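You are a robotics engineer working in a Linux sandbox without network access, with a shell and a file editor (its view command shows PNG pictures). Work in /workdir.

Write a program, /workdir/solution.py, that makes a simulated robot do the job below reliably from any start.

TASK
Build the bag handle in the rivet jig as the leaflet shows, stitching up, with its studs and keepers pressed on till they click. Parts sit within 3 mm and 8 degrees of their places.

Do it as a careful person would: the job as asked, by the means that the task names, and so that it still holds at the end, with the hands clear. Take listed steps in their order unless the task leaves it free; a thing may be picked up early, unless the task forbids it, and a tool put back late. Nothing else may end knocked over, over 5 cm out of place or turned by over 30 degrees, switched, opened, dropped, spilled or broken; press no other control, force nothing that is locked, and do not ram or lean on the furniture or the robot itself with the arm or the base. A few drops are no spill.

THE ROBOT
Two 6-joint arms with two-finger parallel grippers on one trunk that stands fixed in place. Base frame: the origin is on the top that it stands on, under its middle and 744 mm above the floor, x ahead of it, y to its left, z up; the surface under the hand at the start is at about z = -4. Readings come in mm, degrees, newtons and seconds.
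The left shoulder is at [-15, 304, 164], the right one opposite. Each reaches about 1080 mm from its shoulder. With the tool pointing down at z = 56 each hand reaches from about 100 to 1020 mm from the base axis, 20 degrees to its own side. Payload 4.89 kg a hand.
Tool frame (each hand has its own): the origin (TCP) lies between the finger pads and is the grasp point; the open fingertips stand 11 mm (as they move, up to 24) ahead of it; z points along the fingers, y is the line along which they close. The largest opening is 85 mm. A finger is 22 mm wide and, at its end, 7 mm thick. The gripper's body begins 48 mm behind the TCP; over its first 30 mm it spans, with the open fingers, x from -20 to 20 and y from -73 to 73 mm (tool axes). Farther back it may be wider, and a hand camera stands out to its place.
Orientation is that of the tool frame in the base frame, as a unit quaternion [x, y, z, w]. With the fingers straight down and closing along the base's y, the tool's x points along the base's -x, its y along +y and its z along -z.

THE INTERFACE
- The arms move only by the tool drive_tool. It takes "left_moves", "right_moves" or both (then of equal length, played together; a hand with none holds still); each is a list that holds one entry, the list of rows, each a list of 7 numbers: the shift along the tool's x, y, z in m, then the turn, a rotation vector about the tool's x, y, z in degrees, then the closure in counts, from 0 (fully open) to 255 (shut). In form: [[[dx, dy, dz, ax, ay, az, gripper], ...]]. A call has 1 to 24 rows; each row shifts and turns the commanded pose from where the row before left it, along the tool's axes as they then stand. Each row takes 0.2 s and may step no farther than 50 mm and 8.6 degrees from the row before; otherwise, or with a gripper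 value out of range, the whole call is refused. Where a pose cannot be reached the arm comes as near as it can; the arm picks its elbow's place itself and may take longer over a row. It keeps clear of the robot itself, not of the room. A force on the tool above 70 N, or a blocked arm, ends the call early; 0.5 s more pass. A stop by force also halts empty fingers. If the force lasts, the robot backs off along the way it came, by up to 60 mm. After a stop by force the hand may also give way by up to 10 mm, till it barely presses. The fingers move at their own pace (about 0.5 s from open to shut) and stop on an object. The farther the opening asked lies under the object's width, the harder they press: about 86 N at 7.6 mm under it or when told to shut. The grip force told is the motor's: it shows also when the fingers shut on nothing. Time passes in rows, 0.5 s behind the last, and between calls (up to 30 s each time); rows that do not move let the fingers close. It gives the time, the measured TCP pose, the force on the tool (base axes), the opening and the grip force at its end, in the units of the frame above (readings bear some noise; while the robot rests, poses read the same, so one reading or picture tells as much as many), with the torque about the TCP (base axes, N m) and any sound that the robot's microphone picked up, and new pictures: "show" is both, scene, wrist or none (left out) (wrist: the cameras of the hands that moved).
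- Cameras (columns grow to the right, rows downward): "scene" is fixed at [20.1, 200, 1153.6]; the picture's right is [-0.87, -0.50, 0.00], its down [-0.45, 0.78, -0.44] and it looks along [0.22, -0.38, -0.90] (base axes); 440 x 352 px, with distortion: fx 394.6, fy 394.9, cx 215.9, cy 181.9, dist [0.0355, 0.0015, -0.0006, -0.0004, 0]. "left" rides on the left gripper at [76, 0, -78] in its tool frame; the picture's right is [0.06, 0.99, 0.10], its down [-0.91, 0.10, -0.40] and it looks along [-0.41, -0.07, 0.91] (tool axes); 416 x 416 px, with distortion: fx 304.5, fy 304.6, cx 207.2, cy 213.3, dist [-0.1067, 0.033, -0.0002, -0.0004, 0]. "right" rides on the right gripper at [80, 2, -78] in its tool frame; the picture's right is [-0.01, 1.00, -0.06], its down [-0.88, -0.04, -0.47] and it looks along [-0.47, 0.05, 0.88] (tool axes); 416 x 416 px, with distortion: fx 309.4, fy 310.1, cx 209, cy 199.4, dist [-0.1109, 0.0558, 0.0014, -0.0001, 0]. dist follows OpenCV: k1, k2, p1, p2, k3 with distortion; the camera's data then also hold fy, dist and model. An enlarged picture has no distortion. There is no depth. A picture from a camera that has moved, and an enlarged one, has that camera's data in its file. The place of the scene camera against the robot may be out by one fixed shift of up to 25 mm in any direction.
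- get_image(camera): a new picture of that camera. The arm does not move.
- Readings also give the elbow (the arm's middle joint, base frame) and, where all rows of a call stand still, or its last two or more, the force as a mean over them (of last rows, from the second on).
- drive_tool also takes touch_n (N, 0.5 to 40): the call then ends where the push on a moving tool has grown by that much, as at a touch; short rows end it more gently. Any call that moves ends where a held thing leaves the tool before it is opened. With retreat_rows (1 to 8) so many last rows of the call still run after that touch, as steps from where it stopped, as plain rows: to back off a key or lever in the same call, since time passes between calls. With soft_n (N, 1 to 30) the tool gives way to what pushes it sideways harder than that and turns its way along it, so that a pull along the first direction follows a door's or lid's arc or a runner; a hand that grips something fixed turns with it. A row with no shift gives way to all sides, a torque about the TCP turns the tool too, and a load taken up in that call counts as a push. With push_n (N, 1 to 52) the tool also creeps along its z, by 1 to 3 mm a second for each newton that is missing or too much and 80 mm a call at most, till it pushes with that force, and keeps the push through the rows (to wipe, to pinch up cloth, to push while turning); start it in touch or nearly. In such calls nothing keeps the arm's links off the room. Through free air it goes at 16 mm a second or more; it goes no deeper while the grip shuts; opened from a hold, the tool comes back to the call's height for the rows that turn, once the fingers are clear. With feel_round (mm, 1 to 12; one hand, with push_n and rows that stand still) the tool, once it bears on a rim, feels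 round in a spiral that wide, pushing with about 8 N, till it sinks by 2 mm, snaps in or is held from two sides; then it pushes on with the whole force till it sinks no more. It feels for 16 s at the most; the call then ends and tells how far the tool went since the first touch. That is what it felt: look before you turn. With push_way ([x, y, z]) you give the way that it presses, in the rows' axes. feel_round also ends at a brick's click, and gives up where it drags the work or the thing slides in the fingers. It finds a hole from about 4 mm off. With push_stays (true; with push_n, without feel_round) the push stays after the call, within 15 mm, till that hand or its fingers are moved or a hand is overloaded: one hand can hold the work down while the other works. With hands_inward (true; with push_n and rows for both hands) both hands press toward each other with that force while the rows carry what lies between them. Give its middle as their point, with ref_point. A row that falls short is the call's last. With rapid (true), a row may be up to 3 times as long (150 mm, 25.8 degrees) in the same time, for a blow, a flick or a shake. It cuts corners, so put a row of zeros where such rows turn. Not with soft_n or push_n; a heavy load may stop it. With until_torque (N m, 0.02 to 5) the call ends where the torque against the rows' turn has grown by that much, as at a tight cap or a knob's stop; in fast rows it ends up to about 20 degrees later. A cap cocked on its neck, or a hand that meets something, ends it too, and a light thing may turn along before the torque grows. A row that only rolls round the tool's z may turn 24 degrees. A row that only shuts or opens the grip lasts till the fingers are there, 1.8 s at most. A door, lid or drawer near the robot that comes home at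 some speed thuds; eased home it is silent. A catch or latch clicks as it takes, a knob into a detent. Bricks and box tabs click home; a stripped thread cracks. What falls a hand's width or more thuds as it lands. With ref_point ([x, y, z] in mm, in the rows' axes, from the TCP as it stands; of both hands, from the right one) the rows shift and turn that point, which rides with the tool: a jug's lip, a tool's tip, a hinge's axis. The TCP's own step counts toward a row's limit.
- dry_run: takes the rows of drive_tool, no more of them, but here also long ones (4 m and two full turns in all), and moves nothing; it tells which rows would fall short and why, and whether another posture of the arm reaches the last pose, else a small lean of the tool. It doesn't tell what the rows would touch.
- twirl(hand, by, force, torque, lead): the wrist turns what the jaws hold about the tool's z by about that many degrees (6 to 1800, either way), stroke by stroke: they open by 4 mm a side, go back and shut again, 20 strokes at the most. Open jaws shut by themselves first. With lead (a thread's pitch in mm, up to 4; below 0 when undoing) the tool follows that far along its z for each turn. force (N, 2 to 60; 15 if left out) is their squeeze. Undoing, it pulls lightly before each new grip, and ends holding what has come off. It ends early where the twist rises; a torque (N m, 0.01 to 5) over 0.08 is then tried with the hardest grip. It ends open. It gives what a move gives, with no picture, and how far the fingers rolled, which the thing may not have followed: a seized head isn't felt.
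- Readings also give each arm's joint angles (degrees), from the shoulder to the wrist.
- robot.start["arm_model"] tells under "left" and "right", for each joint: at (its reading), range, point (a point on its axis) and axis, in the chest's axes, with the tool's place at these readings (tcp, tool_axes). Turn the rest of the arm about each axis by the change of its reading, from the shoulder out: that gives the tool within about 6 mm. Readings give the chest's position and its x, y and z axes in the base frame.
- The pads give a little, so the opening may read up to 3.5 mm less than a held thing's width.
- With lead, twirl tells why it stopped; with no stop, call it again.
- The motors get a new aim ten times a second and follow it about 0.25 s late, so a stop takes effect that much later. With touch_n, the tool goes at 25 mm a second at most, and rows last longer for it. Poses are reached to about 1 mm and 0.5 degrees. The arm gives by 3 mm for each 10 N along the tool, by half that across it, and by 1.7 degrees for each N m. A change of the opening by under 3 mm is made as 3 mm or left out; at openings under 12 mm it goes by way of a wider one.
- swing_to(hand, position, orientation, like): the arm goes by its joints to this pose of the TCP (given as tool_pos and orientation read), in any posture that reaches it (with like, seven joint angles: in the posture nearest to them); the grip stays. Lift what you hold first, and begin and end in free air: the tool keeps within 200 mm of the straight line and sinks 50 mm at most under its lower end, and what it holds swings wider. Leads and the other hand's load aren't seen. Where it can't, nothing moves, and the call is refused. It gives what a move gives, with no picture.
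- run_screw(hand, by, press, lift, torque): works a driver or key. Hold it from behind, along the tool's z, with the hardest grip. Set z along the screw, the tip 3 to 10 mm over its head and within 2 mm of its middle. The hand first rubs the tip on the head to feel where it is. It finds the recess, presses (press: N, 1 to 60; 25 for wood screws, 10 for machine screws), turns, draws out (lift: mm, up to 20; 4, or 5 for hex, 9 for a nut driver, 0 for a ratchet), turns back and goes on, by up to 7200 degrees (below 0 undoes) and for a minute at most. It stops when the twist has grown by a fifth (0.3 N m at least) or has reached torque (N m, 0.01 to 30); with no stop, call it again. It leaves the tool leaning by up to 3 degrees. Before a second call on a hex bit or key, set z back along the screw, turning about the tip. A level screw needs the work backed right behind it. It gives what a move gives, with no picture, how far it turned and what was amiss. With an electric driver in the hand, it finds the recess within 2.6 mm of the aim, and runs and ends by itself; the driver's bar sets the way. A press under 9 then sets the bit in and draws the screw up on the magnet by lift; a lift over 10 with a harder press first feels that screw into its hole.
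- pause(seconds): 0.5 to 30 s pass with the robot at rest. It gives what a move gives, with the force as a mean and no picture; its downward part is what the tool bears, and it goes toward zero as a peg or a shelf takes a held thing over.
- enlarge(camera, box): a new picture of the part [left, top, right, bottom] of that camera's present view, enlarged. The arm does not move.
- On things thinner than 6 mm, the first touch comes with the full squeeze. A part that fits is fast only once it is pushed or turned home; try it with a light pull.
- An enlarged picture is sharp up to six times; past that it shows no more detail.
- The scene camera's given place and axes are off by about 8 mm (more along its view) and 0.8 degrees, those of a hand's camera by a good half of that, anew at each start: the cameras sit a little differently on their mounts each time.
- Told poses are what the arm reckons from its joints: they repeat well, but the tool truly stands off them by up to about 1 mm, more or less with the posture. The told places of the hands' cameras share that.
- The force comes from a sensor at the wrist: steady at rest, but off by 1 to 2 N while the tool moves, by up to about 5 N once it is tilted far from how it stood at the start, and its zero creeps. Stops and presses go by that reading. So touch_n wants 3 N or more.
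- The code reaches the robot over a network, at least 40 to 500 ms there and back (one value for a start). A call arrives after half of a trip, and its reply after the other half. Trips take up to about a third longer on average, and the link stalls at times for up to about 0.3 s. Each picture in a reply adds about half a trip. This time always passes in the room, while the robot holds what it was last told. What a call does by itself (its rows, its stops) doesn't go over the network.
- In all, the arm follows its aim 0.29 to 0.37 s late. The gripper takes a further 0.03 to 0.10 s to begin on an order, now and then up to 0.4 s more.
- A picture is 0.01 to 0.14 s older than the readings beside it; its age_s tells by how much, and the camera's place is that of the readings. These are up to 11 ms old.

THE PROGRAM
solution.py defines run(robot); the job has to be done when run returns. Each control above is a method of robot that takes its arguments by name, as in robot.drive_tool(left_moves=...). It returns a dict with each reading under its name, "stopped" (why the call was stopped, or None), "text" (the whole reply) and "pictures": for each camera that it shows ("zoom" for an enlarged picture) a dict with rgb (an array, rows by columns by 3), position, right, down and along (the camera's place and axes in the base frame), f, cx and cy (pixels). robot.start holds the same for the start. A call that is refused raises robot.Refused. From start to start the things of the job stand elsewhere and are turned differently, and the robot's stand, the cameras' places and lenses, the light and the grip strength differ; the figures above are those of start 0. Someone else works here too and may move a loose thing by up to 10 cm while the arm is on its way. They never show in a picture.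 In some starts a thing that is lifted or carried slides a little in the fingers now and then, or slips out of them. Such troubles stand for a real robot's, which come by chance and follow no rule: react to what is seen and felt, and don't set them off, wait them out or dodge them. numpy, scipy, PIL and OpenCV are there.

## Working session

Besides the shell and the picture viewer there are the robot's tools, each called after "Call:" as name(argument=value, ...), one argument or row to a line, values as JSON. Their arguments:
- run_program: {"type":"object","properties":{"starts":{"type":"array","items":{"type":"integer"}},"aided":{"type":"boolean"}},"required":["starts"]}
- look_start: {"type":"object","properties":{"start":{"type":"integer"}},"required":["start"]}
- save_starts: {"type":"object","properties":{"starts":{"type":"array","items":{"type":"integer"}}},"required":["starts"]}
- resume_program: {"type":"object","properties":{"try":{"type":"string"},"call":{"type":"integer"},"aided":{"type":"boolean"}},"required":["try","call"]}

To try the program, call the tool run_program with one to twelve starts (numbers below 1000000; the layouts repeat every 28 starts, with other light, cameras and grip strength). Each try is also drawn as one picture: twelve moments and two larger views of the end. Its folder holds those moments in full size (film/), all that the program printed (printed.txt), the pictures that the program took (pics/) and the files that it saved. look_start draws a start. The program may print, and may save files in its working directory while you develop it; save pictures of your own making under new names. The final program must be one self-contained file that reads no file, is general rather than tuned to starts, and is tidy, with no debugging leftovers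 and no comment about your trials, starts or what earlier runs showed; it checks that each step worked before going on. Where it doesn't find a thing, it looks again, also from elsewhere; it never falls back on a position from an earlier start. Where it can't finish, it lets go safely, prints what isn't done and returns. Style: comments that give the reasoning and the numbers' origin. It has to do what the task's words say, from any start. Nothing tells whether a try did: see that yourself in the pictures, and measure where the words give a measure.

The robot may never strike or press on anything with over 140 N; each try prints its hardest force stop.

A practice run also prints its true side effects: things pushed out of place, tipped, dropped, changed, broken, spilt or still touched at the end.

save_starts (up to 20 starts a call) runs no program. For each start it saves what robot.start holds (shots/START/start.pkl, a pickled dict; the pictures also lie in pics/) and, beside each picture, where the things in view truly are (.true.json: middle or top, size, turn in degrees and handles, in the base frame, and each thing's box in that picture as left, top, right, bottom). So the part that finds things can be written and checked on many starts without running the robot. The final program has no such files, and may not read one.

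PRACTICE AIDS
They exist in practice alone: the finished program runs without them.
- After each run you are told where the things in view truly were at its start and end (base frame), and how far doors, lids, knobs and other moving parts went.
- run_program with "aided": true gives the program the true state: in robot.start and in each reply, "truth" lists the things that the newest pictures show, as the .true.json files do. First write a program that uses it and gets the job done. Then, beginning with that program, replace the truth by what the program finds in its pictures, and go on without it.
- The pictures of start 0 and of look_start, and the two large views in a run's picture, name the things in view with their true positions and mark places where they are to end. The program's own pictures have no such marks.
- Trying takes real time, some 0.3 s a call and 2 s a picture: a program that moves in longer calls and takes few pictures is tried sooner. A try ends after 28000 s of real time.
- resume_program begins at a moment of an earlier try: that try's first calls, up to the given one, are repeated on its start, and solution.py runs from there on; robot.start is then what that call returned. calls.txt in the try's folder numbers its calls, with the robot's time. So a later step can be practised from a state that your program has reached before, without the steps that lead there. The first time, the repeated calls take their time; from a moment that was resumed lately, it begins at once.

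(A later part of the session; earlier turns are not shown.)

```bash
cd /workdir && cat src/50_hand.py src/60_cell.py
```

```text
# ---------------------------------------------------------------------------------------------
# Moving a hand
# ---------------------------------------------------------------------------------------------
WIDE_OPEN = 85.0
HOLDING = 4.0  # the grip force reads 15 N or more on a part or when shut, else under 1 N
ROW_SHIFT, ROW_TURN, ROWS_PER_CALL = 45.0, 8.0, 24  # a little under the interface's limits
TRAVEL_FLOOR = 58.0  # above all that lies on the table: the finished handle ends below z = 52
ROOMY = 36.0  # from this clearance of the ball model on, the robot never refuses a pose
TIGHT = 8.0  # and below this one a pose is not even asked for
OVER_LEAFLET = 335.0  # TCP height that clears the leaflet (at most 290 mm tall) wherever it is
# Where an idle arm waits (swing, reach, wrist height): folded over its foot or, to let the other
# hand at a part beside that foot, drawn up slim with its shoulder turned away.
RESTS = [(25, 300, OVER_LEAFLET + TOOL_LENGTH),
         *((swing, 200, 860) for swing in (0, 60, -60, 100, -100, 140, -140))]


@functools.lru_cache
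def gripper_balls(opening):
    """The gripper's body (first seven balls), fingers, cable plug and camera, in the tool frame."""
    half, tip = opening / 2, fingertip(opening)
    finger = np.array([[0, half + 4, tip - 12, 12], [0, half + 10, tip - 40, 16],
                       [0, 38 + half / 3, -55, 22]])
    return np.vstack([rods(((0, 0, -250), (0, 0, -85), 40, 7)), finger, finger * (1, -1, 1, 1),
                      [[-35, 0, -88, 20], [80, 0, -85, 24]]])


class Hand:
    """One arm with its gripper and camera."""

    def __init__(self, robot, name):
        self.robot, self.name, self.sign = robot, name, 1 if name == "left" else -1
        self.other = None
        self.jig = None
        self.hold(None)
        self.snapped = False  # whether the microphone has heard a part snap on
        self.camera_error = np.zeros(6)
        self.asked_opening = WIDE_OPEN
        self.read(robot.start)
        self.obstacles = []  # convex bodies, each as the equations of its faces
        self.blocked = []  # places at which the hand has met something unforeseen
        self.visited = []  # the poses from which it has set out since it last rested
        self.lens = robot.start["pictures"][name]
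        first = Picture(self, self.lens)
        self.camera_place = self.R.T @ (first.told_place - self.p)
        self.camera_axes = self.R.T @ first.told_axes
        self.rests = [Posture(self.sign, [*rest, 0, 90, 0]) for rest in RESTS]
        for rest in self.rests:
            rest.body = self.body(rest)

    def call(self, control, **arguments):
        reply = getattr(self.robot, control)(**arguments)
        TRUTH[0] = reply.get("truth")
        self.snapped |= "snap" in (reply.get("heard") or "")
        return reply

    def read(self, reply):
        self.reply = reply
        self.p = np.array(reply[self.name + "_tool_pos"], float)
        self.R = Rotation.from_quat(reply[self.name + "_orientation"]).as_matrix()
        self.force = np.array(reply[self.name + "_contact_force"], float)
        self.opening = reply[self.name + "_width"]
        self.gripping = reply[self.name + "_grip_force"] > HOLDING and self.opening > 2
        self.now = self.posture(self.p, self.R)
        self.now.body = self.body(self.now)

    def hold(self, part):
        """Note what the fingers hold, as a part in the tool frame."""
        self.held, self.load = part, part.balls() if part else np.zeros((0, 4))

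    # -- clearance

    def fence(self, obstacles):
        """Keep off these bodies from now on, and give up the rests to which they bar the way."""
        self.obstacles = obstacles
        self.rests[2:] = [rest for rest in self.rests[2:] if all(
            self.clearance(posture, None) >= ROOMY
            for posture in self.leg(self.rests[1].numbers, rest.numbers))]

    def balls(self, posture, opening=None):
        """Balls round the wrist, gripper, camera and load."""
        tool = np.vstack([gripper_balls(round(opening or self.opening)), self.load])
        tool[:, :3] = tool[:, :3] @ posture.R.T + posture.p
        return np.vstack([tool, posture.outer])

    def posture(self, p, R):
        return Posture.of(self.sign, p, R)

    def body(self, posture, opening=None):
        return np.vstack([posture.inner, posture.middle, self.balls(posture, opening)])

    def clearance(self, posture, other, opening=None):
        """Least distance from itself, the obstacles and the other arm (in a posture, if given)."""
        if not posture.valid or any(np.linalg.norm(posture.p - p) < 40 for p in self.blocked):
            return -np.inf
        hand = self.balls(posture, opening)
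        arm = np.vstack([hand, posture.middle])
        # The mast and the obstacles are drawn generously, so they need less room.
        gaps = [gap(hand, posture.inner), gap(hand[7:-9], posture.middle), gap(arm, MAST) + 20]
        for faces in self.obstacles:
            outside = (arm[:, :3] @ faces[:, :3].T + faces[:, 3]).max(1)
            gaps.append((outside - arm[:, 3]).min() + 10)
        if other:
            gaps.append(gap(np.vstack([arm, posture.inner]), other.body))
        return min(gaps)

    # -- paths

    def leg(self, start, end):
        """Postures from one set of numbers to another, some 25 mm or 7 degrees apart."""
        change = end - start
        arc = np.radians(change[0]) * np.hypot(max(start[1], end[1]), WRIST_SIDE)
        count = int(max(np.linalg.norm([arc, *change[1:3]]) / 25, np.abs(change[3:]).sum() / 7)) + 1
        return (Posture(self.sign, start + change * (i + 1) / count) for i in range(count))

    def route(self, p, R):
        """Poses that lead to (p, R) through free air, or None: direct, lifted or drawn in."""
        start, end, other = self.now, self.posture(p, R), self.other.now
        if self.clearance(end, other) < TIGHT:
            return None
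        need = min(ROOMY, max(self.clearance(start, other), 0), self.clearance(end, other)) - 3
        floor = min(TRAVEL_FLOOR, self.lowest(start), self.lowest(end)) - 3
        a, b = start.numbers, end.numbers
        top = max(a[2], b[2]) + 20

        def via(numbers, height, reach=None, swing=None):
            return np.r_[swing or numbers[0], reach or numbers[1], height, numbers[3:]]

        def detours():
            yield []
            yield [via((a + b) / 2, top + 20)]
            yield [via(a, top), via(b, top)]
            for height, reach in [*itertools.product((top, 450, 620), (380, 300, 480)), (800, 200)]:
                yield [via((a + b) / 2, height, reach)]
                for swing in (None, (a[0] + b[0]) / 2, -25):  # where the wrist does its turning
                    yield [via(a, height, reach, swing), via(b, height, reach, swing)]
                yield [via(a, height), via(a, height, reach), via(b, height, reach), via(b, height)]

        for detour in detours():
            stops, path = [a, *detour, b], []
            for posture in itertools.chain(*map(self.leg, stops, stops[1:])):
                if self.clearance(posture, other) < need or self.lowest(posture) < floor:
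                    break
                path.append((posture.p, posture.R))
            else:
                return path
        return None

    def lowest(self, posture):
        balls = self.balls(posture)
        return (balls[:, 2] - balls[:, 3]).min()

    def rows(self, poses, shift=ROW_SHIFT, swing=ROW_TURN):
        """The interface's rows from the present pose through the given ones."""
        rows, p, R = [], self.p, self.R
        for index, (next_p, next_R) in enumerate(poses):
            if index + 1 < len(poses) and np.linalg.norm(poses[index + 1][0] - p) < shift \
                    and angle_between(R, poses[index + 1][1]) < swing:
                continue
            spin = Rotation.from_matrix(R.T @ next_R).as_rotvec(degrees=True)
            count = int(max(np.linalg.norm(next_p - p) / shift, np.linalg.norm(spin) / swing)) + 1
            for _ in range(count):
                rows.append((np.r_[R.T @ (next_p - p) / 1000, spin] / count).tolist())
                R = R @ Rotation.from_rotvec(spin / count, degrees=True).as_matrix()
            p = next_p
        return rows

    def feasible(self, poses, last=()):
        """Whether the robot itself agrees to the poses (thinned to fit one call) and `last`."""
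        picks = np.unique(np.linspace(0, len(poses) - 1, 20 - len(last)).round().astype(int))
        rows, p, R = [], self.p, self.R
        for next_p, next_R in [poses[i] for i in picks] + list(last):
            spin = Rotation.from_matrix(R.T @ next_R).as_rotvec(degrees=True)
            rows.append([*map(float, np.r_[R.T @ (next_p - p) / 1000, spin]), 128.0])
            p, R = next_p, next_R
        verdict = self.call("dry_run", **{self.name + "_moves": [rows]})["text"]
        if "fall short" in verdict: note("  dry", len(rows), verdict[:150].replace("\n", " "))
        return "fall short" not in verdict

    # -- moves

    def drive(self, poses, shift=ROW_SHIFT, opening=None, rest=0, **options):
        """Go through the poses, then stand for `rest` rows. Returns why it stopped, or None."""
        if opening is not None:
            self.asked_opening = opening
        counts = float(np.clip(255 * (1 - self.asked_opening / WIDE_OPEN), 0, 255))
        rows = [row + [counts] for row in self.rows(poses, shift) + [[0.0] * 6] * rest]
        for first in range(0, len(rows), ROWS_PER_CALL):
            moves = {self.name + "_moves": [rows[first:first + ROWS_PER_CALL]]}
            self.read(self.call("drive_tool", **moves, **options))
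            odd(self, moves, options)
            if self.held and not self.gripping:
                lost = self.held.moved(self.p, self.R)
                self.hold(None)
                raise Mishap(lost, "slipped out of the fingers")
            if self.reply["stopped"]:
                break
        return self.reply["stopped"]

    def travel(self, p, R, opening=None, then=()):
        """Go to a pose through free air, if there is a way and the poses `then` can follow."""
        path = self.route(p, R)
        if path is None or not self.feasible(path, then):
            note("  no way", self.name, p, "route" if path is None else "dry run")
            return False
        path.insert(0, (self.p, self.R))
        self.visited.append(path[0])
        # A load goes at half speed, as one would carry a small loose thing.
        stopped = self.drive(path[1:], ROW_SHIFT / (1.8 if self.held else 1), opening, rest=1)
        if stopped or np.linalg.norm(self.p - p) > 8:
            note("travel off", self.name, stopped, self.p - p)
        if stopped:  # back along the way that is known to be free
            reached = np.argmin([np.linalg.norm(self.p - place) for place, _ in path])
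            met = self.p
            self.drive(path[reached::-1], rest=1)
            if np.linalg.norm(self.p - met) > 60:
                self.blocked.append(met)
        return not stopped and np.linalg.norm(self.p - p) < 15

    def go_to_any(self, poses, room=ROOMY, opening=None):
        """Go to the first of the poses that has the room and a way to it."""
        return any(self.clearance(self.posture(p, R), self.other.now, opening) >= room
                   and self.travel(p, R, opening) for p, R in poses)

    def go_to_rest(self, rest):
        there = (np.linalg.norm(self.p - rest.p) < 20 and angle_between(self.R, rest.R) < 10
                 or gap(rest.body, self.other.now.body) >= ROOMY and self.travel(rest.p, rest.R))
        if there:
            self.visited = []
        return there

    def withdraw(self):
        """Go to the first rest; out of a cramped corner, by the way that led into it."""
        return self.go_to_rest(self.rests[0]) or any(
            self.travel(*pose) and self.go_to_rest(self.rests[0]) for pose in self.visited[:-6:-1])

    def park(self, rest=None):
        """Go to a rest. If the arms are in each other's way, they withdraw in turn."""
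        rest = rest or self.rests[0]
        return rest is self.now or self.go_to_rest(rest) or any(
            hand.withdraw() and self.go_to_rest(rest) for hand in (self.other, self, self.other))

    def trouble(self, poses, opening=None):
        """How awkward the poses are (0: not at all), and where the other arm had best be."""
        postures = [self.posture(p, R) for p, R in poses]
        own = min(self.clearance(posture, None, opening) for posture in postures)
        if own < TIGHT:
            return np.inf, None
        body, options = np.vstack([self.body(posture, opening) for posture in postures]), []
        for bother, rest in zip([0, 5, *range(12, 30)], [self.other.now, *self.other.rests]):
            room = min(own, gap(body, rest.body))
            options.append((bother + 2 * max(ROOMY + 4 - room, 0) if room >= TIGHT else np.inf, rest))
            if room >= min(own, ROOMY + 4):
                break
        cost, rest = min(options, key=lambda option: option[0])
        # Keep the wrist's last joint near its middle, and spare it needless turning.
        roll, present = postures[0].numbers[5], self.now.numbers[5]
        return cost + abs(roll - present) / 40 + abs(roll) / 60 + max(abs(roll) - 150, 0), rest

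    def squeeze(self, opening):
        """Move only the fingers."""
        self.drive([], opening=opening, rest=1)

    def press(self, force, rows, **options):
        """Bear straight down, however the hand leans."""
        self.drive([], rest=rows, push_n=force, push_way=(-UP @ self.R).tolist(), **options)

    def rise(self, height, pace=ROW_SHIFT):
        return self.drive([(self.p + height * UP, self.R)], shift=pace)

    def back_off(self, distance, pace):
        """Draw the fingers back along their own length."""
        return self.drive([(self.p - distance * self.R[:, 2], self.R)], shift=pace)

    # -- camera

    def preview(self, p=None, R=None):
        """The geometry of the picture that the camera would take from a pose."""
        p, R = self.p if p is None else p, self.R if R is None else R
        right, down, along = (R @ self.camera_axes).T
        picture = Picture(self, dict(self.lens, position=p + R @ self.camera_place,
                                     right=right, down=down, along=along))
        picture.tool_p, picture.tool_R = p, R
        return picture

    def snap(self):
        return Picture(self, self.call("get_image", camera=self.name)["pictures"][self.name])

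    def zoom(self, points):
        """An enlarged picture of the square round the points, six times at the most."""
        pixels, size = self.preview().project(points), self.lens["rgb"].shape[0]
        low, high = pixels.min(0).clip(0, size), pixels.max(0).clip(0, size)
        side = int(np.clip((high - low).max(), size / 6, size))
        left, top = map(int, ((low + high - side) / 2).clip(0, size - side))
        reply = self.call("enlarge", camera=self.name, box=[left, top, left + side, top + side])
        return Picture(self, reply["pictures"]["zoom"])

    def camera_at(self, place, R):
        """The TCP position that brings the camera to a place."""
        return np.asarray(place, float) - R @ self.camera_place


# ---------------------------------------------------------------------------------------------
# Getting to know the workplace
# ---------------------------------------------------------------------------------------------
TOLD_TABLE = -4.0  # the table's height to within 10 mm, until it has been measured
TABLE = np.array([[-110.0, -770.0], [780.0, 740.0]])  # corners of the area to be searched
OVERHANG = 70.0  # the arms may pass the table's sides by this much; walls and shelves stand off more
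HOVER = 85.0  # with the TCP this high over a thing, the hand camera looks right at it


def cube(middle, half, height=0.0):
    return middle + corners((-half, half), (-half, half), (0, height))


def in_sight(place, points, balls, spare=8.0):
    """Which of the points can be seen from `place` past the balls."""
    rays = points - place
    length = np.linalg.norm(rays, axis=1, keepdims=True)
    centres = balls[:, :3] - place
    along = (rays / length @ centres.T)
    across = (centres ** 2).sum(1) - along ** 2
    return ~((along > 0) & (along < length) & (across < (balls[:, 3] + spare) ** 2)).any(1)


class Workplace:
    """Both hands and what they have learnt about the leaflet and the jig."""

    def __init__(self, robot):
        self.left, self.right = self.hands = Hand(robot, "left"), Hand(robot, "right")
        self.left.other, self.right.other = self.right, self.left
        self.table, self.scale = TOLD_TABLE, 1.0
        self.leaflet = None
        self.borders = np.zeros((0, 4))  # of the table, as planes that face inward

    def table_view(self, picture, z, grain=2.0):
        """A top view of the table, in which the robot and the leaflet count as unseen."""
        frame = picture.on_level(corners(*[(0, len(picture.rgb))] * 2), z)[:, :2].clip(*TABLE)
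        low, high = frame.min(0), frame.max(0)
        view = TopView(picture, at_height((low + high) / 2, z), (high - low) / 2 + 10, grain)
        coarse = view.points[::4, ::4]
        free = self.unhidden(picture, coarse.reshape(-1, 3), picture.hand.other.now)
        free = np.kron(free.reshape(coarse.shape[:2]), np.ones((4, 4), bool))
        view.seen &= free[:view.seen.shape[0], :view.seen.shape[1]]
        return view

    def on_table(self, points, margin):
        return (points @ self.borders[:, :3].T + self.borders[:, 3] > margin).all(1)

    def unhidden(self, picture, points, other_arm):
        hand = picture.hand
        own = hand.posture(picture.tool_p, picture.tool_R)
        balls = np.vstack([own.inner, own.middle, other_arm.body, MAST])
        free = picture.shows(points) & self.on_table(points, 5)
        free[free] = in_sight(picture.pose()[0], points[free], balls)
        screen = np.float32(picture.cover([self.leaflet]) | picture.fingers())
        return free & (picture.sample(screen, picture.project(points)) == 0)

    def side_border(self, picture, outward):
        """The plane at which the table's wood ends, or the picture does, in a direction."""
        start = at_height(picture.tool_p, self.table) - 100 * outward
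        view = TopView(picture, start + 250 * outward, (250, 200), 5, bearing(outward))
        view.seen &= self.unhidden(picture, view.points.reshape(-1, 3),
                                   picture.hand.other.now).reshape(view.seen.shape)
        warmth = view.colours[..., 1]
        wood = view.seen & (warmth > np.median(warmth[:24][view.seen[:24]]) - 0.15)
        wooden = wood.sum(1) > 0.25 * view.seen.sum(1) + 3
        # Strips that lie on the table make gaps too, but none of 60 mm.
        beyond = ndimage.binary_opening(~np.r_[wooden, [False] * 12], np.ones(12))
        reach = start @ outward + view.grain * beyond.argmax()
        foot = ARM_FOOT * (1, picture.hand.sign, 1) @ outward + 75  # that stands on the table
        note("border", picture.hand.name, reach, foot)
        return [*-outward, max(reach, foot)]

    def fence(self, sheet, sides):
        """Make obstacles of the leaflet and of the room round the table, to which it is square."""
        self.leaflet = leaflet_corners(sheet, self.table)
        back = heading(sheet[2])
        self.borders = np.array([[*-back, back @ self.leaflet[-1]]])  # a wall is right behind it
        self.borders = np.vstack([self.borders, *(
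            self.side_border(side, heading(sheet[2] + 90 * side.hand.sign)) for side in sides)])
        walls = self.borders + np.outer((0, OVERHANG, OVERHANG), (0, 0, 0, 1))
        for hand in self.hands:
            hand.fence([ConvexHull(self.leaflet).equations, *walls[:, None]])
            note("rests", [round(r.numbers[0]) for r in hand.rests])

    def read_leaflet(self):
        """Find the leaflet and the table's sides. Returns the long strips from the bottom up."""
        for hand in self.hands:
            hand.rise(max(OVER_LEAFLET - hand.p[2], 0))
        if not (self.right.park() and self.left.park()):
            raise Failed("the arms find no way to their rests")
        sides = [keep("side", hand.snap()) for hand in self.hands]
        hand = self.left
        guesses = corners(range(380, 660, 14), range(-330, 340, 15), range(-21, 22, 7),
                          range(380, 480, 25))
        for y, yaw in ((20, 0), (150, 20), (-100, -20), (20, 0)):
            R = aim(yaw, 24)
            if not hand.go_to_any((hand.camera_at((x, y, 460), R), R) for x in (180, 240, 300)):
                continue
            sheet, fit = match_sheet(keep("leaflet", hand.snap()), self.table, guesses)
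            if fit < 0.75:  # a true match correlates with about 0.95
                continue
            self.fence(sheet, sides)
            # Face it squarely, with the fingers swung up out of the way of its top row.
            place = at_height(sheet, 380) - 250 * heading(sheet[2])
            hand.go_to_any((hand.camera_at(place, R), R)
                           for R in (aim(sheet[2], tilt) for tilt in (38, 32)))
            picture = keep("sheet", hand.zoom(self.leaflet[:4]))
            sheet, fit = match_sheet(picture, self.table, sheet + corners(*[(-8, 0, 8)] * 2, [0], [0]))
            order = read_order(picture, sheet, self.table) if fit > 0.75 else None
            note("leaflet", sheet, fit, order)
            if order:
                return order
        raise Failed("the leaflet could not be read")

    def find_jig(self):
        """The jig to within about 10 mm, from its blue plate."""
        hand = self.left
        places = [(310, 0), (310, 200), (310, -150), (220, 0), (420, 0)]
        for _ in range(8):
            place = at_height(places.pop(0), 440) if places else None
            if place is None or not hand.go_to_any(
                    (hand.camera_at(place, R), R) for R in (aim(yaw, -22) for yaw in (0, -90, -45))):
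                continue
            plate = find_plate(self.table_view(keep("jig", hand.snap()), self.table + PLATE_TOP))
            note("plate", plate)
            if plate and 0.87 < plate.length / PLATE[0] < 1.14 and plate.whole:
                return Jig([*plate.middle[:2], self.table + BAR_TOP, plate.yaw % 180,
                            plate.length / PLATE[0]])
            if plate and apart(plate.middle, place) > 25:
                places.insert(0, plate.middle)
        raise Failed("the jig was not found")

    def calibrate(self, hand, rough):
        """Find how the hand's camera truly sits, and the jig, from views of the empty pockets.

        Turning the hand about its own axis shows the camera's offset across it, tilting it the
        offset along it, and near and far views its angles.
        """
        hand.other.park()
        hand.jig, sightings = rough, []
        ahead = bearing(rough.middle - ARM_FOOT * (1, hand.sign, 1)) + 15 * hand.sign
        views = [(0, 0, 0, 190), (0, 0, -22, 80), (0, 0, 25, 80), (0, 0, 0, 45),
                 (0, 120, 0, HOVER), (0, 0, 0, HOVER), (0, -120, 0, HOVER),
                 (-100, -30, 0, HOVER), (100, -30, 0, HOVER)]
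        spare_views = [(0, 60, 15, 120), (0, -60, -15, 120), (50, 90, 0, 60), (-50, -90, 0, 60)]
        for count, (along, yaw, tilt, distance) in enumerate(views + spare_views, 1):
            target = hand.jig.at((along * hand.sign, 0, 0))
            turns = [aim(ahead + hand.sign * yaw + more, tilt) for more in (0, -25, 25, -50, 50)]
            if hand.go_to_any(((target - distance * R[:, 2], R) for R in turns), opening=WIDE_OPEN):
                near = np.abs(POCKETS - along * hand.sign) < (130 if count == 1 else 60)
                picture = keep("calib", hand.zoom(np.vstack([cube(p, 16) for p in hand.jig.pockets()[near]])))
                sightings += find_pockets(picture, hand.jig, 14 if count < 7 else 8)
            if len(sightings) >= 3:
                hand.camera_error, hand.jig, misses = adjust(sightings, rough)
                good = {id(sighting[0]) for sighting, miss in zip(sightings, misses) if miss < 0.6}
                if count >= len(views) and len(good) >= len(views) - 1:
                    break
        else:
            raise Failed(f"the {hand.name} camera could not be calibrated on the jig's pockets")
        note("calib", hand.name, count, len(sightings), hand.camera_error, hand.jig.numbers, round(hand.jig.scale, 4), "miss", np.mean(misses), np.max(misses), "r", np.median(RINGS) / hand.jig.scale)
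        self.table, self.scale = hand.jig.table, hand.jig.scale
```

```bash
cd /workdir && cat src/70_find.py
```

```text
# ---------------------------------------------------------------------------------------------
# Keeping track of the loose parts
# ---------------------------------------------------------------------------------------------
REST_HEIGHT = 17.0  # of the rests on which the leather lies, to about 2 mm
POST_HEIGHT = 17.0  # above the bar


def overlap(one, other):
    return flat_gap(one.balls(), other.balls()) < -3


def on_robot(point):
    """Whether a place is on the feet of the arms or the mast, whose bolts pass for small parts."""
    return (apart(point, (0, 0)) < 65 or point[0] < 10
            or np.abs(np.abs(point[:2]) - ARM_FOOT[:2]).max() < 92)


class Stock:
    """Where loose parts have been sighted, and how often each bit of the table has been seen."""

    def __init__(self, place):
        self.place, self.jig = place, place.left.jig
        self.sightings, self.refuted = [], []
        self.built = {}  # the parts that are in place, by their seats
        self.in_the_way = [self.jig.balls()]
        self.upset = False  # once something has gone wrong, parts may also lie on the jig
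        self.strays = set()  # the sightings made since then: these parts may lie on any face
        self.missing = None  # the part that last went astray, as it was last known
        cells = corners(*(np.arange(low, high, 30) for low, high in TABLE.T), [place.table])
        self.cells = cells[place.on_table(cells, 20)]
        self.dice = np.random.default_rng(0)
        self.focus_on(self.jig.middle, 650)

    # -- what is known to be there

    def slabs(self):
        """The corners of the jig's plate and bar and of the leather on it, from the bottom up."""
        return self.jig.slabs() + [part.box() for part in self.built.values() if part.kind.holes]

    def ground(self, points):
        """The height of the table, the jig or the handle under each point."""
        heights = np.full(len(points), self.jig.table)
        for slab in self.slabs():
            start, sides = slab[0, :2], slab[[2, 4], :2] - slab[0, :2]
            within = (np.asarray(points)[:, :2] - start) @ np.linalg.inv(sides)
            heights[((within > 0) & (within < 1)).all(1)] = slab[:, 2].max()
        return heights

    def levels(self, part):
        """The heights at which a part that was sighted here might rest."""
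        around = part.middle() + corners(*[range(-24, 25, 8)] * 2, [0])
        levels = {part.foot(), *self.ground(np.vstack([around, part.balls()[:, :3]]))}
        levels.add(self.jig.table + PLATE_TOP)  # the boards of the rests are about as thick
        if part.kind.holes:
            levels.add(self.jig.table + REST_HEIGHT)
            if self.jig.covers(part.balls()[:, :3]).any():
                levels.add(self.jig.middle[2] + POST_HEIGHT)
        levels = sorted(levels)
        return [level for level, lower in zip(levels, [-np.inf] + levels) if level > lower + 1.5]

    def oddness(self, part):
        """1 if a loose part cannot lie like this, in the air or inside something; 0 if it well may."""
        ground = self.ground(np.vstack([part.middle(), part.box(), part.balls()[:, :3]]))
        solid = [other.middle() for other in self.built.values()
                 if other.name == part.name or other.name == "stud" and not part.kind.holes]
        solid += list(self.jig.guides()[:, :3]) * (not part.kind.holes)
        # The rests, the posts and the arms' base plates are not counted as ground.
        raised = part.foot() - ground.max() - REST_HEIGHT * bool(part.kind.holes)
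        if raised > 9 or part.middle()[2] + 4 < ground[0] \
                or any(np.linalg.norm(middle - part.middle()) < 7 for middle in solid):
            return 1.0
        return 0.12 * (raised > 3 or part.foot() + 3 < ground[0] and not part.kind.holes)

    def neighbours(self, of=None):
        """Balls round the things that the fingers must miss when they go for a part."""
        loose = [part for name in KINDS for trust, part in self.likely(name)
                 if trust > 0.5 and not (of and overlap(of, part))]
        return np.vstack(self.in_the_way + [part.balls() for part in (*loose, *self.built.values())])

    # -- sightings

    def paint_out_jig(self, view):
        """Give the jig and the handle the table's colour, so that only what lies on them shows."""
        def under(*bodies):
            return view.lay(np.float32(view.picture.cover(bodies))) > 0.5

        built = self.built.values()
        covered = under(*self.jig.fittings(), *(part.box() for part in built if not part.kind.holes),
                        *(part.at(RING) for part in built if part.name == "tab"))
        foreign = np.zeros_like(covered)
        for slab in reversed(self.slabs()):
            top = under(slab[1::2]) & view.seen & ~ndimage.binary_dilation(covered)
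            if self.upset and top.any():
                # Shade only darkens a face; a thing on it is brighter or of another tint.
                change = view.colours - np.median(view.colours[top], 0)
                foreign |= top & ((change[..., 0] > 0.4) | (np.abs(change[..., 1:]).max(2) > 0.22))
            covered |= under(slab)
        foreign = ndimage.binary_dilation(ndimage.binary_opening(foreign, np.ones((3, 3))))
        view.colours[ndimage.binary_dilation(covered, iterations=2) & ~foreign] = wood_colour(view)

    def scan(self, picture):
        """Note the parts that a picture shows."""
        place = self.place
        for spot, foot, grain in ((spot_leather, REST_HEIGHT, 3.0), (spot_metal, 0, 1.5)):
            view = place.table_view(picture, place.table + max(foot + 3, 7), grain)
            if view.seen.sum() > 400:
                self.paint_out_jig(view)
                for name, middle, yaw, trust in spot(view, place.scale):
                    level = max(place.table + foot, *self.ground([middle]))
                    self.add(Part(name, at_height(middle, level), turn("z", yaw), place.scale, trust))

    def add(self, part):
        """Note a sighting, with a trust that allows for where such a part is to be expected."""
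        def twin(other):
            return other.name == part.name and overlap(other, part)

        if self.missing and self.missing.name == part.name:  # a fallen part is harder to spot
            part.trust **= 1 - 0.5 * math.exp(-(apart(part.p, self.missing.p) / 150) ** 2)
        if part.trust < 0.15:
            return
        part.trust *= 0.5 ** (sum(map(twin, self.refuted)) + 1.5 * on_robot(part.p))
        twins = list(filter(twin, self.sightings))
        if part.trust >= max([other.trust for other in twins] + [0.1]):
            self.sightings = [other for other in self.sightings if other not in twins] + [part]
            if self.upset and self.strays.issuperset(twins):
                self.strays.add(part)

    def expect(self, part):
        """Note where a part should have come to rest. It is the next of its kind to be taken."""
        settled = part.turned(turn("z", part.yaw) @ turn("y", part.lie))
        ground = self.ground([settled.middle()])[0] + REST_HEIGHT * bool(part.kind.holes)
        settled = settled.moved(min(ground - settled.foot(), 0) * UP)
        settled.trust = 1.0
        self.sightings.append(settled)
        self.strays.add(settled)

    def forget(self, part):
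        """Strike out what was sighted at a part's place, but not the parts that lie on or under it."""
        self.sightings = [other for other in self.sightings if not overlap(other, part)
                          or bool(other.kind.holes) != bool(part.kind.holes) and other.trust > 0.7]

    def likely(self, name):
        """Sightings of one kind as (trust, part), the likeliest first."""
        leather = [part for part in self.sightings if part.kind.holes and part.trust > 0.6]
        rated = []
        for part in self.sightings:
            if part.name == name:
                # Rails, rings and holes pass for small parts, and a piece of the core for a tab.
                doubtful = any(other.kind.holes > part.kind.holes
                               and flat_gap(other.balls(), part.balls()) < 8 for other in leather)
                rated.append((part.trust * (0.5 if doubtful else 1), part))
        return sorted(rated, key=lambda pair: -pair[0])

    # -- searching

    def focus_on(self, point, spread):
        """Begin a new search, which starts within `spread` of the point and widens as it goes on."""
        self.focus, self.spread, self.least_trust = point, spread, 0.6
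        self.looks = np.zeros(len(self.cells))

    def look(self):
        """Scan the picture that shows most of what has been seen least round the focus."""
        place, views = self.place, []
        x, y, _ = (self.cells - self.focus).T
        worth = 0.15 ** self.looks * np.exp(-(x / min(self.spread, 330)) ** 2 - (y / self.spread) ** 2)
        wanted = worth > worth.max() / 30
        cells, worth = self.cells[wanted], worth[wanted]
        farthest = min(200 + self.spread, 440)
        self.spread, self.least_trust = min(1.4 * self.spread, 650), 0.88 * self.least_trust
        for cell in self.dice.choice(cells, 90, p=worth / worth.sum()):
            for hand in place.hands:
                R = aim(self.dice.uniform(-180, 180), self.dice.triangular(-24, -24, 5))
                sight = self.dice.uniform(0.8, 1) * farthest * R @ hand.camera_axes[:, 2]
                p, rest = hand.camera_at(cell - sight, R), hand.other.rests[0]
                if hand.clearance(hand.posture(p, R), rest) > ROOMY + 10 and p[0] > 50:
                    shown = place.unhidden(hand.preview(p, R), cells, rest)
                    busy = np.linalg.norm(hand.other.p - rest.p) < 20
                    views.append((worth[shown].sum() * (1.3 if busy else 1), hand, rest, p, R))
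        for _, hand, rest, p, R in sorted(views, key=lambda view: -view[0])[:8]:
            if hand.other.park(rest) and hand.travel(p, R, WIDE_OPEN):
                picture = keep("survey", hand.snap(), built=[(b.name, b.p, b.R, b.scale) for b in self.built.values()])
                self.scan(picture)
                # A part at the edge of the view may be missed, so that counts as less of a look.
                self.looks += np.mean([place.unhidden(picture, self.cells + shift, hand.other.now)
                                       for shift in corners((-16, 16), (-16, 16), [10])], 0) ** 3
                note("view", len(LOG) - 1, hand.name, p, (self.looks < 1).sum(), "t", hand.reply["t"])
                break
        self.looks[wanted] += 0.15  # or places that no camera can see would be tried for ever

    def look_round(self, part):
        """Look for a part that has gone astray."""
        self.upset, self.missing = True, part
        self.focus_on(part.middle(), 80 + np.ptp(part.box(), axis=0).max() / 2)
        self.look()
        self.look()

    def survey(self, wanted):
        """Look round until the wanted numbers of parts have been sighted well."""
        for _ in range(9):
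            if all(sum(trust > 0.7 for trust, _ in self.likely(name)) >= count
                   for name, count in wanted.items()):
                break
            self.look()
        self.least_trust = 0.45

    def best(self, name):
        """Take the likeliest sighting of a kind off the list; for a poor one, look on first."""
        for _ in range(22):
            trust, part = (self.likely(name) + [(0, None)])[0]
            if trust > self.least_trust:
                self.sightings.remove(part)
                return part
            self.look()
        raise Failed(f"no {KINDS[name].title} was found")
```

```bash
cd /workdir && cat src/80_take.py
```

```text
# ---------------------------------------------------------------------------------------------
# Picking up and setting down
# ---------------------------------------------------------------------------------------------
Grasp = collections.namedtuple("Grasp", "hand grip yaw tilt roll")
APPROACH = 55.0  # the hand waits this far back from a grasp while it looks at the part
FINGER_ROOM = 11.0  # the fingers come down this much wider than the part
RELEASE = 8.0  # and open by this much to let go
SEEN, CLEARLY_SEEN = 0.55, 0.78  # a true fit finds 0.65 to 1 of its edges
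STEEP = 16  # a stud or post that was taken with more lean than this is gripped anew


def grasp_pose(part, grasp):
    """The tool pose for a grasp, and the opening with which the fingers get there."""
    grip, level = grasp.grip, turn("z", part.yaw) if part.lie else part.R
    R, width = aim(grasp.yaw, grasp.tilt, grasp.roll), grip.width * part.scale
    lying = part.seen_from(part.p, level)
    point = lying.at(grip.point)
    room = point[2] - lying.foot() - grip.z * part.scale
    # Tilted pads (22 mm wide) have to hold it nearer their low corner to reach 3 mm past the point.
    sin, cos = abs(R[2, 0]) + 1e-6, -R[2, 2]
    aside = np.clip(grip.shown + np.sign(grasp.tilt) * max(11 - (room - 3 * cos) / sin, 0), -7.5, 7.5)
    past = (room - 11 * sin - aside * R[2, 0]) / cos
    p = part.p + level @ (point - aside * R[:, 0] + (past - fingertip(width)) * R[:, 2])
    R = level @ R
    opening = 2 * np.abs((part.at(np.vstack(part.kind.bodies)) - p) @ R[:, 1]).max() + FINGER_ROOM
    lowest = min(lowest_tip(p, R, width), lowest_tip(p, R, opening))
    return p + max(grasp.hand.jig.table + 0.3 - lowest, 0) * UP, R, opening


def lowest_tip(p, R, opening):
    half = opening / 2 + 7
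    return (corners((-11, 11), (-half, half), [fingertip(opening)]) @ R.T + p)[:, 2].min()


def pose_for(held, goal):
    """The tool pose that brings a held part to the goal."""
    R = goal.R @ held.R.T
    return goal.p - R @ held.p, R


def crowding(p, R, opening, neighbours):
    """0 if fingers and hand stay 5 mm off the neighbours; more, the nearer they come."""
    half = opening / 2 + 4
    pads = corners((-8, -3, 3, 8), (-half, half), fingertip(opening) - np.arange(4, 30, 6), [4])
    balls = np.vstack([pads, np.delete(gripper_balls(round(opening)), (7, 10), 0)])
    balls[:, :3] = balls[:, :3] @ R.T + p
    room = gap(balls, neighbours)
    return 6 * max(5 - room, 0) + 30 * max(-room, 0)


def grasps(hands, part, neighbours, failed):
    """Yields ways to take the part, the easiest first, each with where the other arm should be."""
    per_degree = 3 if part.kind.holes > 1 else 1  # a strip could pivot in a corner grip
    # Leaning sideways sets the pads askew: that is for a part which lies right beside an arm.
    rolls = [0] if part.kind.round and not part.lie else [0, 8, -8, 14, -14]
    leans = sorted((per_degree * abs(tilt) + 4 * abs(roll), tilt, roll)
                   for tilt in range(-40, 41, 8) for roll in rolls)
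    found = []
    for effort, tilt, roll in leans:
        while found and found[0][0] < effort:
            yield found.pop(0)[1:]
        for hand, grip in itertools.product(hands, part.kind.lies[part.lie]):
            for yaw in () if grip.tilt and effort else grip.yaws:
                grasp = Grasp(hand, grip, yaw, grip.tilt + tilt, roll)
                p, R, opening = grasp_pose(part, grasp)
                cost, rest = hand.trouble([(p, R), (p - APPROACH * R[:, 2], R)], opening)
                if cost < np.inf:
                    cost += effort + grip.bother + crowding(p, R, opening, neighbours)
                    cost += 50 * sum(apart(p, old_p) < 25 and angle_between(R, old_R) < 15
                                     for old_p, old_R in failed)
                    found.append((cost, grasp, rest))
        found.sort(key=lambda option: option[0])
    yield from (option[1:] for option in found)


def fit_as_expected(view, part):
    """The fit of a part that lies the way it was sighted, some millimetres from that place."""
    strip = part.kind.holes > 1
    turns = range(-3, 4) if strip else [0] if part.kind.round and not part.lie else range(-15, 16, 3)
    level = turn("z", part.yaw)
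    seed = view.search([part.turned(turn("z", angle) @ part.R) for angle in turns],
                       level.T[:2], (45, 6) if strip else (9, 9))[0]
    return view.refine(seed, level, (9, 9, 3 if part.kind.holes else 0.3, 0.05, 0.05,
                                     9 if len(turns) > 1 else 0.05))


def fit_as_stray(view, part, levels):
    """The best fits of a part that may have been moved or have fallen, and lie on any face."""
    kind = part.kind
    if kind.holes > 1:
        ways = itertools.product(range(-4, 5, 2), range(-12, 13, 4))
    elif kind.holes:
        ways = itertools.product(np.r_[-24:25:8, 156:205:8], (-20, -10, 0, 10, 20))
    else:
        ways = [(yaw, lie) for lie in kind.lies for yaw in (
            range(0, 360, 15) if lie % 180 else [0] if kind.round else range(-90, 90, 12))]
    poses = [part.turned(turn("z", part.yaw + yaw) @ turn("y", lie)) for yaw, lie in ways]
    seeds = view.search([pose.moved((level - pose.foot()) * UP) for pose in poses for level in levels],
                        turn("z", part.yaw).T[:2], (45 if kind.holes > 1 else 20, 20))
    if not kind.holes:  # give each face its chance
        seeds = [seed for lie in kind.lies
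                 for seed in [seed for seed in seeds if seed.lie == lie][:32 // len(kind.lies)]]
    doubt = (9, 9, 3, 3, 4, 9) if kind.holes else (9, 9, 0.6, 1, 8 if part.name == "stud" else 2, 9)
    fits = seeds[:12 if kind.holes else 32]
    for _ in range(3):  # the seeds are coarse, and each round moves them by a millimetre or so
        fits = [view.refine(fit, turn("z", seed.yaw), doubt, prior=seed) for fit, seed in zip(fits, seeds)]
    return fits


def inspect(hand, part, stock, stray):
    """The part as a close-up of its sighting shows it."""
    def judged(fit):
        fit.trust -= stock.oddness(fit)
        # The steel jig has pockets and guides of much the same outlines as the brass parts.
        steel = fit.name in ("post", "keeper") and hand.jig.covers(fit.p) and not view.brassy(fit)
        if steel or not (fit.kind.holes > 1 or view.picture.shows(fit.middle(), 15)):
            fit.trust = 0.0
        if fit.name == "stud":
            # Its sides mirror the table and may not show. Its glint and its base are the surer signs.
            fit.trust += 0.2 if view.facing(fit) < -SHOWS_RIMS else 0.1 if view.glinting(fit) else -0.1
        return fit

    view = Edges(keep("hover", hand.zoom(part.box(22 if stray else 14)), part=(part.name, part.p, part.R, part.scale), stray=stray, built=[(b.name, b.p, b.R, b.scale) for b in stock.built.values()]), part)
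    found = judged(fit_as_expected(view, part))
    first = found.trust
    if stray or found.trust < CLEARLY_SEEN:
        # Among so many poses one is bound to fit a little better by chance.
        found = max(found, *map(judged, fit_as_stray(view, part, stock.levels(part))),
                    key=lambda fit: fit.trust + 0.06 * (fit is found) + 0.15 * (not (stray or fit.lie)))
    LOG[-1]["fit"] = (found.name, found.p, found.R, found.scale, found.trust)
    note("inspect", len(LOG) - 1, part.name, found.p, found.p - part.p, "yaw", wrap(found.yaw - part.yaw), "slant", found.slant, "trust", first, found.trust, "stray" * stray)
    return found


def look_in_hand(hand):
    """Update the held part's pose from a picture: it may have slid or pivoted in the pads."""
    part = hand.held.moved(hand.p, hand.R)
    view = Edges(keep("held", hand.zoom(part.box(8)), part=(part.name, part.p, part.R, part.scale)), part)
    askew = 0.3 + 40 * abs(hand.held.R[1, 2])  # the pads may have pulled it square
    found = view.refine(part, hand.R, (1, 1, 0.5, askew, 1.5 if part.kind.holes else 0.4, 0.5))
    first = found.trust
    if found.trust < CLEARLY_SEEN:
        pivot = hand.p + (fingertip(hand.opening) - 3) * hand.R[:, 2]
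        swung = [part.seen_from(pivot, hand.R).moved(pivot, hand.R @ turn("y", angle))
                 for angle in range(-15, 16, 3)]
        slid = [view.refine(seed, hand.R, (3, 1, 1.5, askew, 5, 0.5), prior=part)
                for seed in view.search(swung, hand.R.T[::2], (7, 3))[:5]]
        found = max(found, *slid, key=lambda fit: fit.trust + 0.08 * (fit is found))
    LOG[-1]["fit"] = (found.name, found.p, found.R, found.scale, found.trust)
    found = found.seen_from(hand.p, hand.R)
    note("held", len(LOG) - 1, found.p, found.p - hand.held.p, Rotation.from_matrix(found.R @ hand.held.R.T).as_rotvec(degrees=True), "trust", first, found.trust, "w", hand.opening)
    if found.trust > SEEN:
        hand.hold(found)


def let_go(hand):
    hand.hold(None)
    hand.squeeze(hand.opening + RELEASE)
    hand.back_off(24, pace=7)


class Picker:
    """Takes loose parts from the table, and puts them back."""

    def __init__(self, place, stock):
        self.place, self.stock = place, stock
        self.hand = place.left  # the hand that last went for a part
        self.vacated = []  # parts as they lay before they were taken: these places are free
        self.failed = []  # tool poses at which a grasp came to nothing

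    def hover(self, part, goals):
        """Bring a hand over the part, for a grasp that also suits one of the goals, or return None."""
        for grasp, rest in itertools.islice(
                grasps(self.place.hands, part, self.stock.neighbours(part), self.failed), 80):
            hand, (p, R, opening) = grasp.hand, grasp_pose(part, grasp)
            suits = self.regrips(part, grasp) or any(
                hand.trouble([pose_for(part.seen_from(p, R), goal)])[0] < 40 for goal in goals)
            # At 34 mm the camera sees past the fingers.
            if suits and hand.other.park(rest) \
                    and hand.travel(p - APPROACH * R[:, 2], R, max(opening, 34), then=[(p, R)]):
                note("hover", part.name, round(part.trust, 2), part.p, hand.name, grasp.grip.point[0], grasp.grip.width, grasp.grip.shown, tuple(map(int, grasp[2:])), "t", hand.reply["t"])
                self.hand = hand
                return grasp
        note("no grasp", part.name, part.p)
        return None

    def regrips(self, part, grasp):
        """Whether a part taken like this is first set down where there is room to take it better."""
        askew = abs(grasp.tilt) > STEEP or grasp.roll
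        return not grasp.grip.final or askew and not part.kind.holes and any(
            apart(free.p, part.p) > 60 and not free.kind.holes for free in self.vacated)

    def examine(self, sighting, goals):
        """The sighted part, seen from close by, and a grasp for it; None for what there is not."""
        part, stray = sighting, sighting in self.stock.strays
        for _ in range(4):  # a part that lies otherwise than sighted needs another grasp
            grasp = self.hover(part, goals)
            if grasp is None:
                return part, None
            expected, part = part, inspect(grasp.hand, part, self.stock, stray)
            if part.trust < SEEN:
                break
            if np.linalg.norm(part.p - expected.p) < 15 and angle_between(part.R, expected.R) < 20:
                return part, grasp
            stray |= bool(part.lie)
        return None, None

    def find(self, name, goals):
        """A part of this kind and a grasp, with that hand right over it."""
        out_of_reach = []
        for _ in range(25):
            sighting = self.stock.best(name)
            part, grasp = self.examine(sighting, goals)
            if grasp:
                self.stock.sightings += out_of_reach  # they may yet suit another seat
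                return part, grasp
            if part:
                out_of_reach.append(sighting)
                continue
            self.stock.refuted.append(sighting)
            if sighting.trust > 0.6 and sighting not in self.stock.strays:
                self.stock.look_round(sighting)  # someone may have moved it
        raise Failed(f"no {KINDS[name].title} was found within reach")

    def grip(self, part, grasp):
        """Close on the part and lift it."""
        hand, width = grasp.hand, grasp.grip.width * part.scale
        p, R, opening = grasp_pose(part, grasp)
        self.failed.append((p, R))
        touched = (hand.drive([(p - 18 * R[:, 2], R)], 5, opening, rest=1, touch_n=8)
                   or hand.drive([(p, R)], 5, touch_n=6))
        if touched: note("  bumped", hand.p - p, hand.force)
        if np.linalg.norm(hand.p - p) > 3:  # a touch near the end is the ground under the part
            if touched:
                half = hand.opening / 2 + 4
                tips = corners([0], (-half, half), [fingertip(hand.opening) + 4]) @ R.T + hand.p
                self.stock.in_the_way.append(np.c_[tips, (6, 6)])
            raise Mishap(part, "could not be got between the fingers")
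        # A light grip, of about 25 N: a harder one would squeeze a thin post out of the fingertips.
        hand.squeeze(width - min(3, 0.35 * width))
        held = part.seen_from(hand.p, hand.R)
        note("  grip", hand.p - p, "w", hand.opening - width, hand.reply[hand.name + "_grip_force"], hand.force, held.p)
        if not hand.gripping or abs(hand.opening - width) > (2 if grasp.grip.final else 4):
            raise Mishap(part, "was not gripped as planned")
        self.failed.pop()
        hand.hold(held.moved((0, -held.at(grasp.grip.point)[1], 0)))  # closing centres it
        hand.rise(8, pace=4)
        hand.drive([(p + 40 * UP - 27 * R[:, 2], R)], shift=20)

    def take(self, name, goals):
        """Pick up a part of this kind, the right way up. Returns the hand that holds it."""
        for turn_ in range(10):
            part, grasp = self.find(name, goals)
            self.stock.forget(part)
            self.grip(part, grasp)
            if not (part.lie or grasp.hand.jig.covers(part.box(), 10).any()):
                self.vacated.append(part)
            if grasp.grip.final and turn_ or not self.regrips(part, grasp):
                return grasp.hand
            # Righted to within 10 degrees, a part drops onto its foot, and from less of a height.
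            righted = min(grasp.tilt + part.slant - 10, RIGHTING[1])
            self.set_down(aim(0, righted) if grasp.grip.tilt else grasp.hand.R)
        raise Failed(f"the {KINDS[name].title} could not be stood upright")

    def set_down(self, lean):
        """Put the held part where a part lay before, the hand turned from `lean` about the vertical."""
        hand, held = self.hand, self.hand.held
        neighbours, options = self.stock.neighbours(), []
        for free in self.vacated:
            if free.kind.holes != held.kind.holes or flat_gap(free.balls(), neighbours) < 5:
                continue
            for yaw in free.yaw + np.array(ALONG if held.kind.holes else ANY_YAW):
                R = turn("z", yaw) @ lean
                load = held.moved(np.zeros(3), R)
                p = at_height(free.middle() - load.middle(),
                              free.foot() - min(load.foot(), lowest_tip(0, R, hand.opening)))
                cost, rest = hand.trouble([(p, R), (p + APPROACH * UP, R)])
                # Near the jig both hands reach it from all sides, if nothing lies close by.
                cost += crowding(p, R, 45, neighbours) + apart(free.p, hand.jig.middle) / 20
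                cost += max(80 - flat_gap(free.balls(), np.vstack([neighbours, MAST[:2]])), 0) / 3
                options.append((cost, rest, p, R))
        for cost, rest, p, R in sorted(options, key=lambda option: option[0])[:30]:
            if cost < np.inf and hand.other.park(rest) \
                    and hand.travel(p + APPROACH * UP, R, then=[(p, R)]):
                break
        hand.drive([(at_height(hand.p, hand.jig.table + 10), hand.R)], 3, touch_n=4)
        part = held.moved(hand.p, hand.R)
        note("set down", part.name, part.p, part.slant, len(options), hand.reply["t"])
        let_go(hand)
        self.stock.expect(part)
        self.stock.focus_on(part.p, 80)
```

```bash
cd /workdir && cat src/90_build.py
```

```text
# ---------------------------------------------------------------------------------------------
# Building
# ---------------------------------------------------------------------------------------------
KIT = {"post": 5, "beige": 1, "black": 1, "core": 1, "tab": 2, "stud": 5, "keeper": 2}
OVER_POSTS = 34.0  # a part is brought over the bar this high: the posts stand 17 mm above it
# A part that has found its seat stops less than this above it (a stud or keeper rests on its
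# catch, 2.5 mm high); one that has missed the post stops 4.7 mm high or more.
FOUND_SEAT = 4.0
PRESSES = (12, 22, 36, 52, 52)  # N: a push fit takes up to 49
# Where a part ends on the jig, from how far above that it is let down slowly, and its possible turns.
Seat = collections.namedtuple("Seat", "name along up lead yaws")


def seats(bottom, top):
    """The leaflet's steps."""
    return ([Seat("post", x, -POCKET_DEPTH, 7, ANY_YAW) for x in POCKETS]
            + [Seat(bottom, 0, 0, 22, ALONG), Seat("core", 0, LEATHER, 18, ALONG),
               Seat("tab", POCKETS[0], LEATHER, 18, (180,)), Seat("tab", POCKETS[4], LEATHER, 18, (0,)),
               Seat(top, 0, 2 * LEATHER, 15, ALONG)]
            + [Seat("stud", x, 3 * LEATHER, 11, ANY_YAW) for x in POCKETS]
            + [Seat("keeper", x, 3 * LEATHER - 9, 13, ALONG) for x in (-87.5, 87.5)])


def seated(jig, seat):
    """The poses in which the part may sit."""
    return [Part(seat.name, jig.at((seat.along, 0, seat.up)), turn("z", jig.yaw + yaw), jig.scale)
            for yaw in seat.yaws]


def carry(hand, seat):
    """Bring the held part over its seat. Returns the pose in which it is to sit."""
    options, over = [], (OVER_POSTS - seat.up) * UP
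    for goal in seated(hand.jig, seat):
        p, R = pose_for(hand.held, goal)
        cost, rest = hand.trouble([(p, R), (p + over, R)])
        options.append((cost + crowding(p, R, hand.opening + RELEASE, hand.jig.guides()), goal, rest))
    for cost, goal, rest in sorted(options, key=lambda option: option[0]):
        p, R = pose_for(hand.held, goal)
        if cost < np.inf and hand.other.park(rest) and hand.travel(p + over, R, then=[(p, R)]):
            return goal
    raise Mishap(hand.held, "cannot be brought to the jig in this grip")


def lower(hand, seat, goal):
    """Let the held part down into its seat, feeling for it if need be."""
    for radius in (2, 3, 4):
        look_in_hand(hand)
        p, R = pose_for(hand.held, goal)
        if not hand.drive([(p + seat.lead * UP, R)], 5, rest=1, touch_n=8):
            hand.drive([(p - UP, R)], 1.5, touch_n=5)
        note("PLACE", seat.name, hand.p - p, hand.force)
        # A pocket is too shallow to tell by height alone whether the post is in it.
        if seat.name == "post" or FOUND_SEAT - 0.5 < hand.p[2] - p[2] < seat.lead:
            hand.press(8, rows=1, feel_round=radius)
            note("  felt", hand.p - p, hand.force)
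            if seat.name == "keeper" and not hand.snapped:  # nothing centres it along the handle
                along = goal.R[:, 0]
                hand.drive([(hand.p + UP + (p - hand.p) @ along * along, R)], rest=1)
        if hand.p[2] - p[2] < FOUND_SEAT and (hand.snapped or apart(hand.p, p) < radius + 2.5):
            return
        hand.rise(seat.lead, pace=5)
        hand.drive([(p + (OVER_POSTS - seat.up) * UP, R)], 5)
    raise Mishap(goal, "does not go into its seat")


def press_till_click(hand):
    """Press no harder than it takes."""
    for force in PRESSES:
        hand.press(force, rows=6)
        note("  press", force, hand.p, hand.force)
        if hand.snapped:
            break


def press_with_fingertips(hand, goal):
    """Press home a stud or keeper that rests on its catch."""
    top = goal.at((0, 0, goal.bounds()[1][2])) + fingertip(0) * UP
    R = aim(bearing(-hand.R[:, 0]))
    hand.drive([(top + 14 * UP, R)])
    hand.squeeze(0)
    touched = hand.drive([(top - 4 * UP, R)], 1.5, touch_n=4)
    note("  top", hand.p - top, hand.force)
    if touched and hand.p[2] - top[2] < 6:
        press_till_click(hand)
    hand.rise(25, pace=10)


def sits(hand, seat):
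    """Whether a picture, from one side or another, shows the part in its seat."""
    goal, facing = seated(hand.jig, seat)[0], bearing(-hand.R[:, 0])
    for yaws in ((0, 30, -30), (180, 150, 210), (90, -90, 60, -60)):
        if not hand.go_to_any(((goal.p + HOVER * UP, aim(facing + yaw)) for yaw in yaws), TIGHT, 45):
            hand.drive([(at_height(hand.p, goal.p[2] + HOVER), hand.R)], opening=45, rest=1)
        view = Edges(keep("check", hand.zoom(goal.box(8)), part=(goal.name, goal.p, goal.R, goal.scale)), goal)
        lean = 5 if seat.name == "post" else 0.3
        found = view.refine(view.search([goal], goal.R.T[:2], (3, 3))[0], goal.R,
                            (3, 3, 0.7, lean, lean, 2))
        LOG[-1]["fit"] = (found.name, found.p, found.R, found.scale, found.trust)
        note("check", len(LOG) - 1, seat.name, (found.p - goal.p) @ goal.R, "turn", angle_between(found.R, goal.R), found.slant, "trust", found.trust)
        # A post with one side up on its pocket's rim leans by 9 degrees. Of leather on the jig,
        # the edges on the shady side may not show.
        shown = (found.trust > SEEN and found.slant < 5.5 and view.brassy(found)
                 if seat.name == "post" else found.trust > 0.4)
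        if shown and apart(found.p, goal.p) < 2.2:
            if seat.name == "black" and not view.stitched(found):
                raise Failed("the stitched strip lies with its stitching down")
            return True
    return False


class Builder:
    """Works through the leaflet's steps, beginning a step again when something goes wrong."""

    def __init__(self, place, order):
        self.stock = Stock(place)
        self.picker = Picker(place, self.stock)
        self.steps = seats(*order)

    def to_do(self):
        return [seat for seat in self.steps if seat not in self.stock.built]

    def check_posts(self):
        """Something that fell or was fetched from the jig may have knocked a post over."""
        hand = self.picker.hand.other
        hand.other.park()
        fallen = [self.stock.built.pop(seat) for seat in list(self.stock.built) if not sits(hand, seat)]
        for post in fallen:
            self.stock.expect(post)
        if fallen:
            raise Mishap(fallen[0], "no longer stands in its pocket")

    def fit(self, seat):
        hand = self.picker.take(seat.name, seated(self.stock.jig, seat))
        look_in_hand(hand)
        if self.stock.upset and seat == self.steps[len(POCKETS)]:
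            self.check_posts()
        goal = carry(hand, seat)
        hand.snapped = False
        try:
            lower(hand, seat, goal)
            if seat.name == "keeper":  # in the hardest grip it stays square till it latches
                hand.squeeze(hand.opening - 9)
                press_till_click(hand)
        except Mishap:
            if not hand.snapped or hand.held:  # else it left the fingers by snapping on
                raise
        let_go(hand)
        if seat.name == "stud" or seat.name == "keeper" and not hand.snapped:
            press_with_fingertips(hand, goal)
        if seat.name in ("stud", "keeper"):
            hand.rise(20)
            if not hand.snapped:
                raise Mishap(goal, "did not click on")
        elif not sits(hand, seat):
            raise Mishap(goal, "is not seen in its seat")
        self.stock.built[seat] = goal

    def recover(self, part):
        """Get the hand free after a mishap, and see where the part has got to."""
        hand = self.picker.hand
        if hand.held:
            try:
                return self.picker.set_down(hand.held.R.T)
            except Mishap as mishap:
                part = mishap.part
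        if hand.opening < WIDE_OPEN - RELEASE:
            let_go(hand)
        self.stock.look_round(part)
        self.stock.expect(part)

    def build(self):
        self.stock.survey(KIT)
        mishaps = collections.Counter()
        while self.to_do():
            seat = self.to_do()[0]
            try:
                self.fit(seat)
            except Mishap as mishap:
                note("MISHAP", mishap, self.picker.hand.p, self.picker.hand.reply["t"])
                print(f"Trying again: {mishap}.")
                mishaps[seat] += 1
                self.recover(mishap.part)
                if mishaps[seat] > 8:
                    raise Failed(mishap) from None
```

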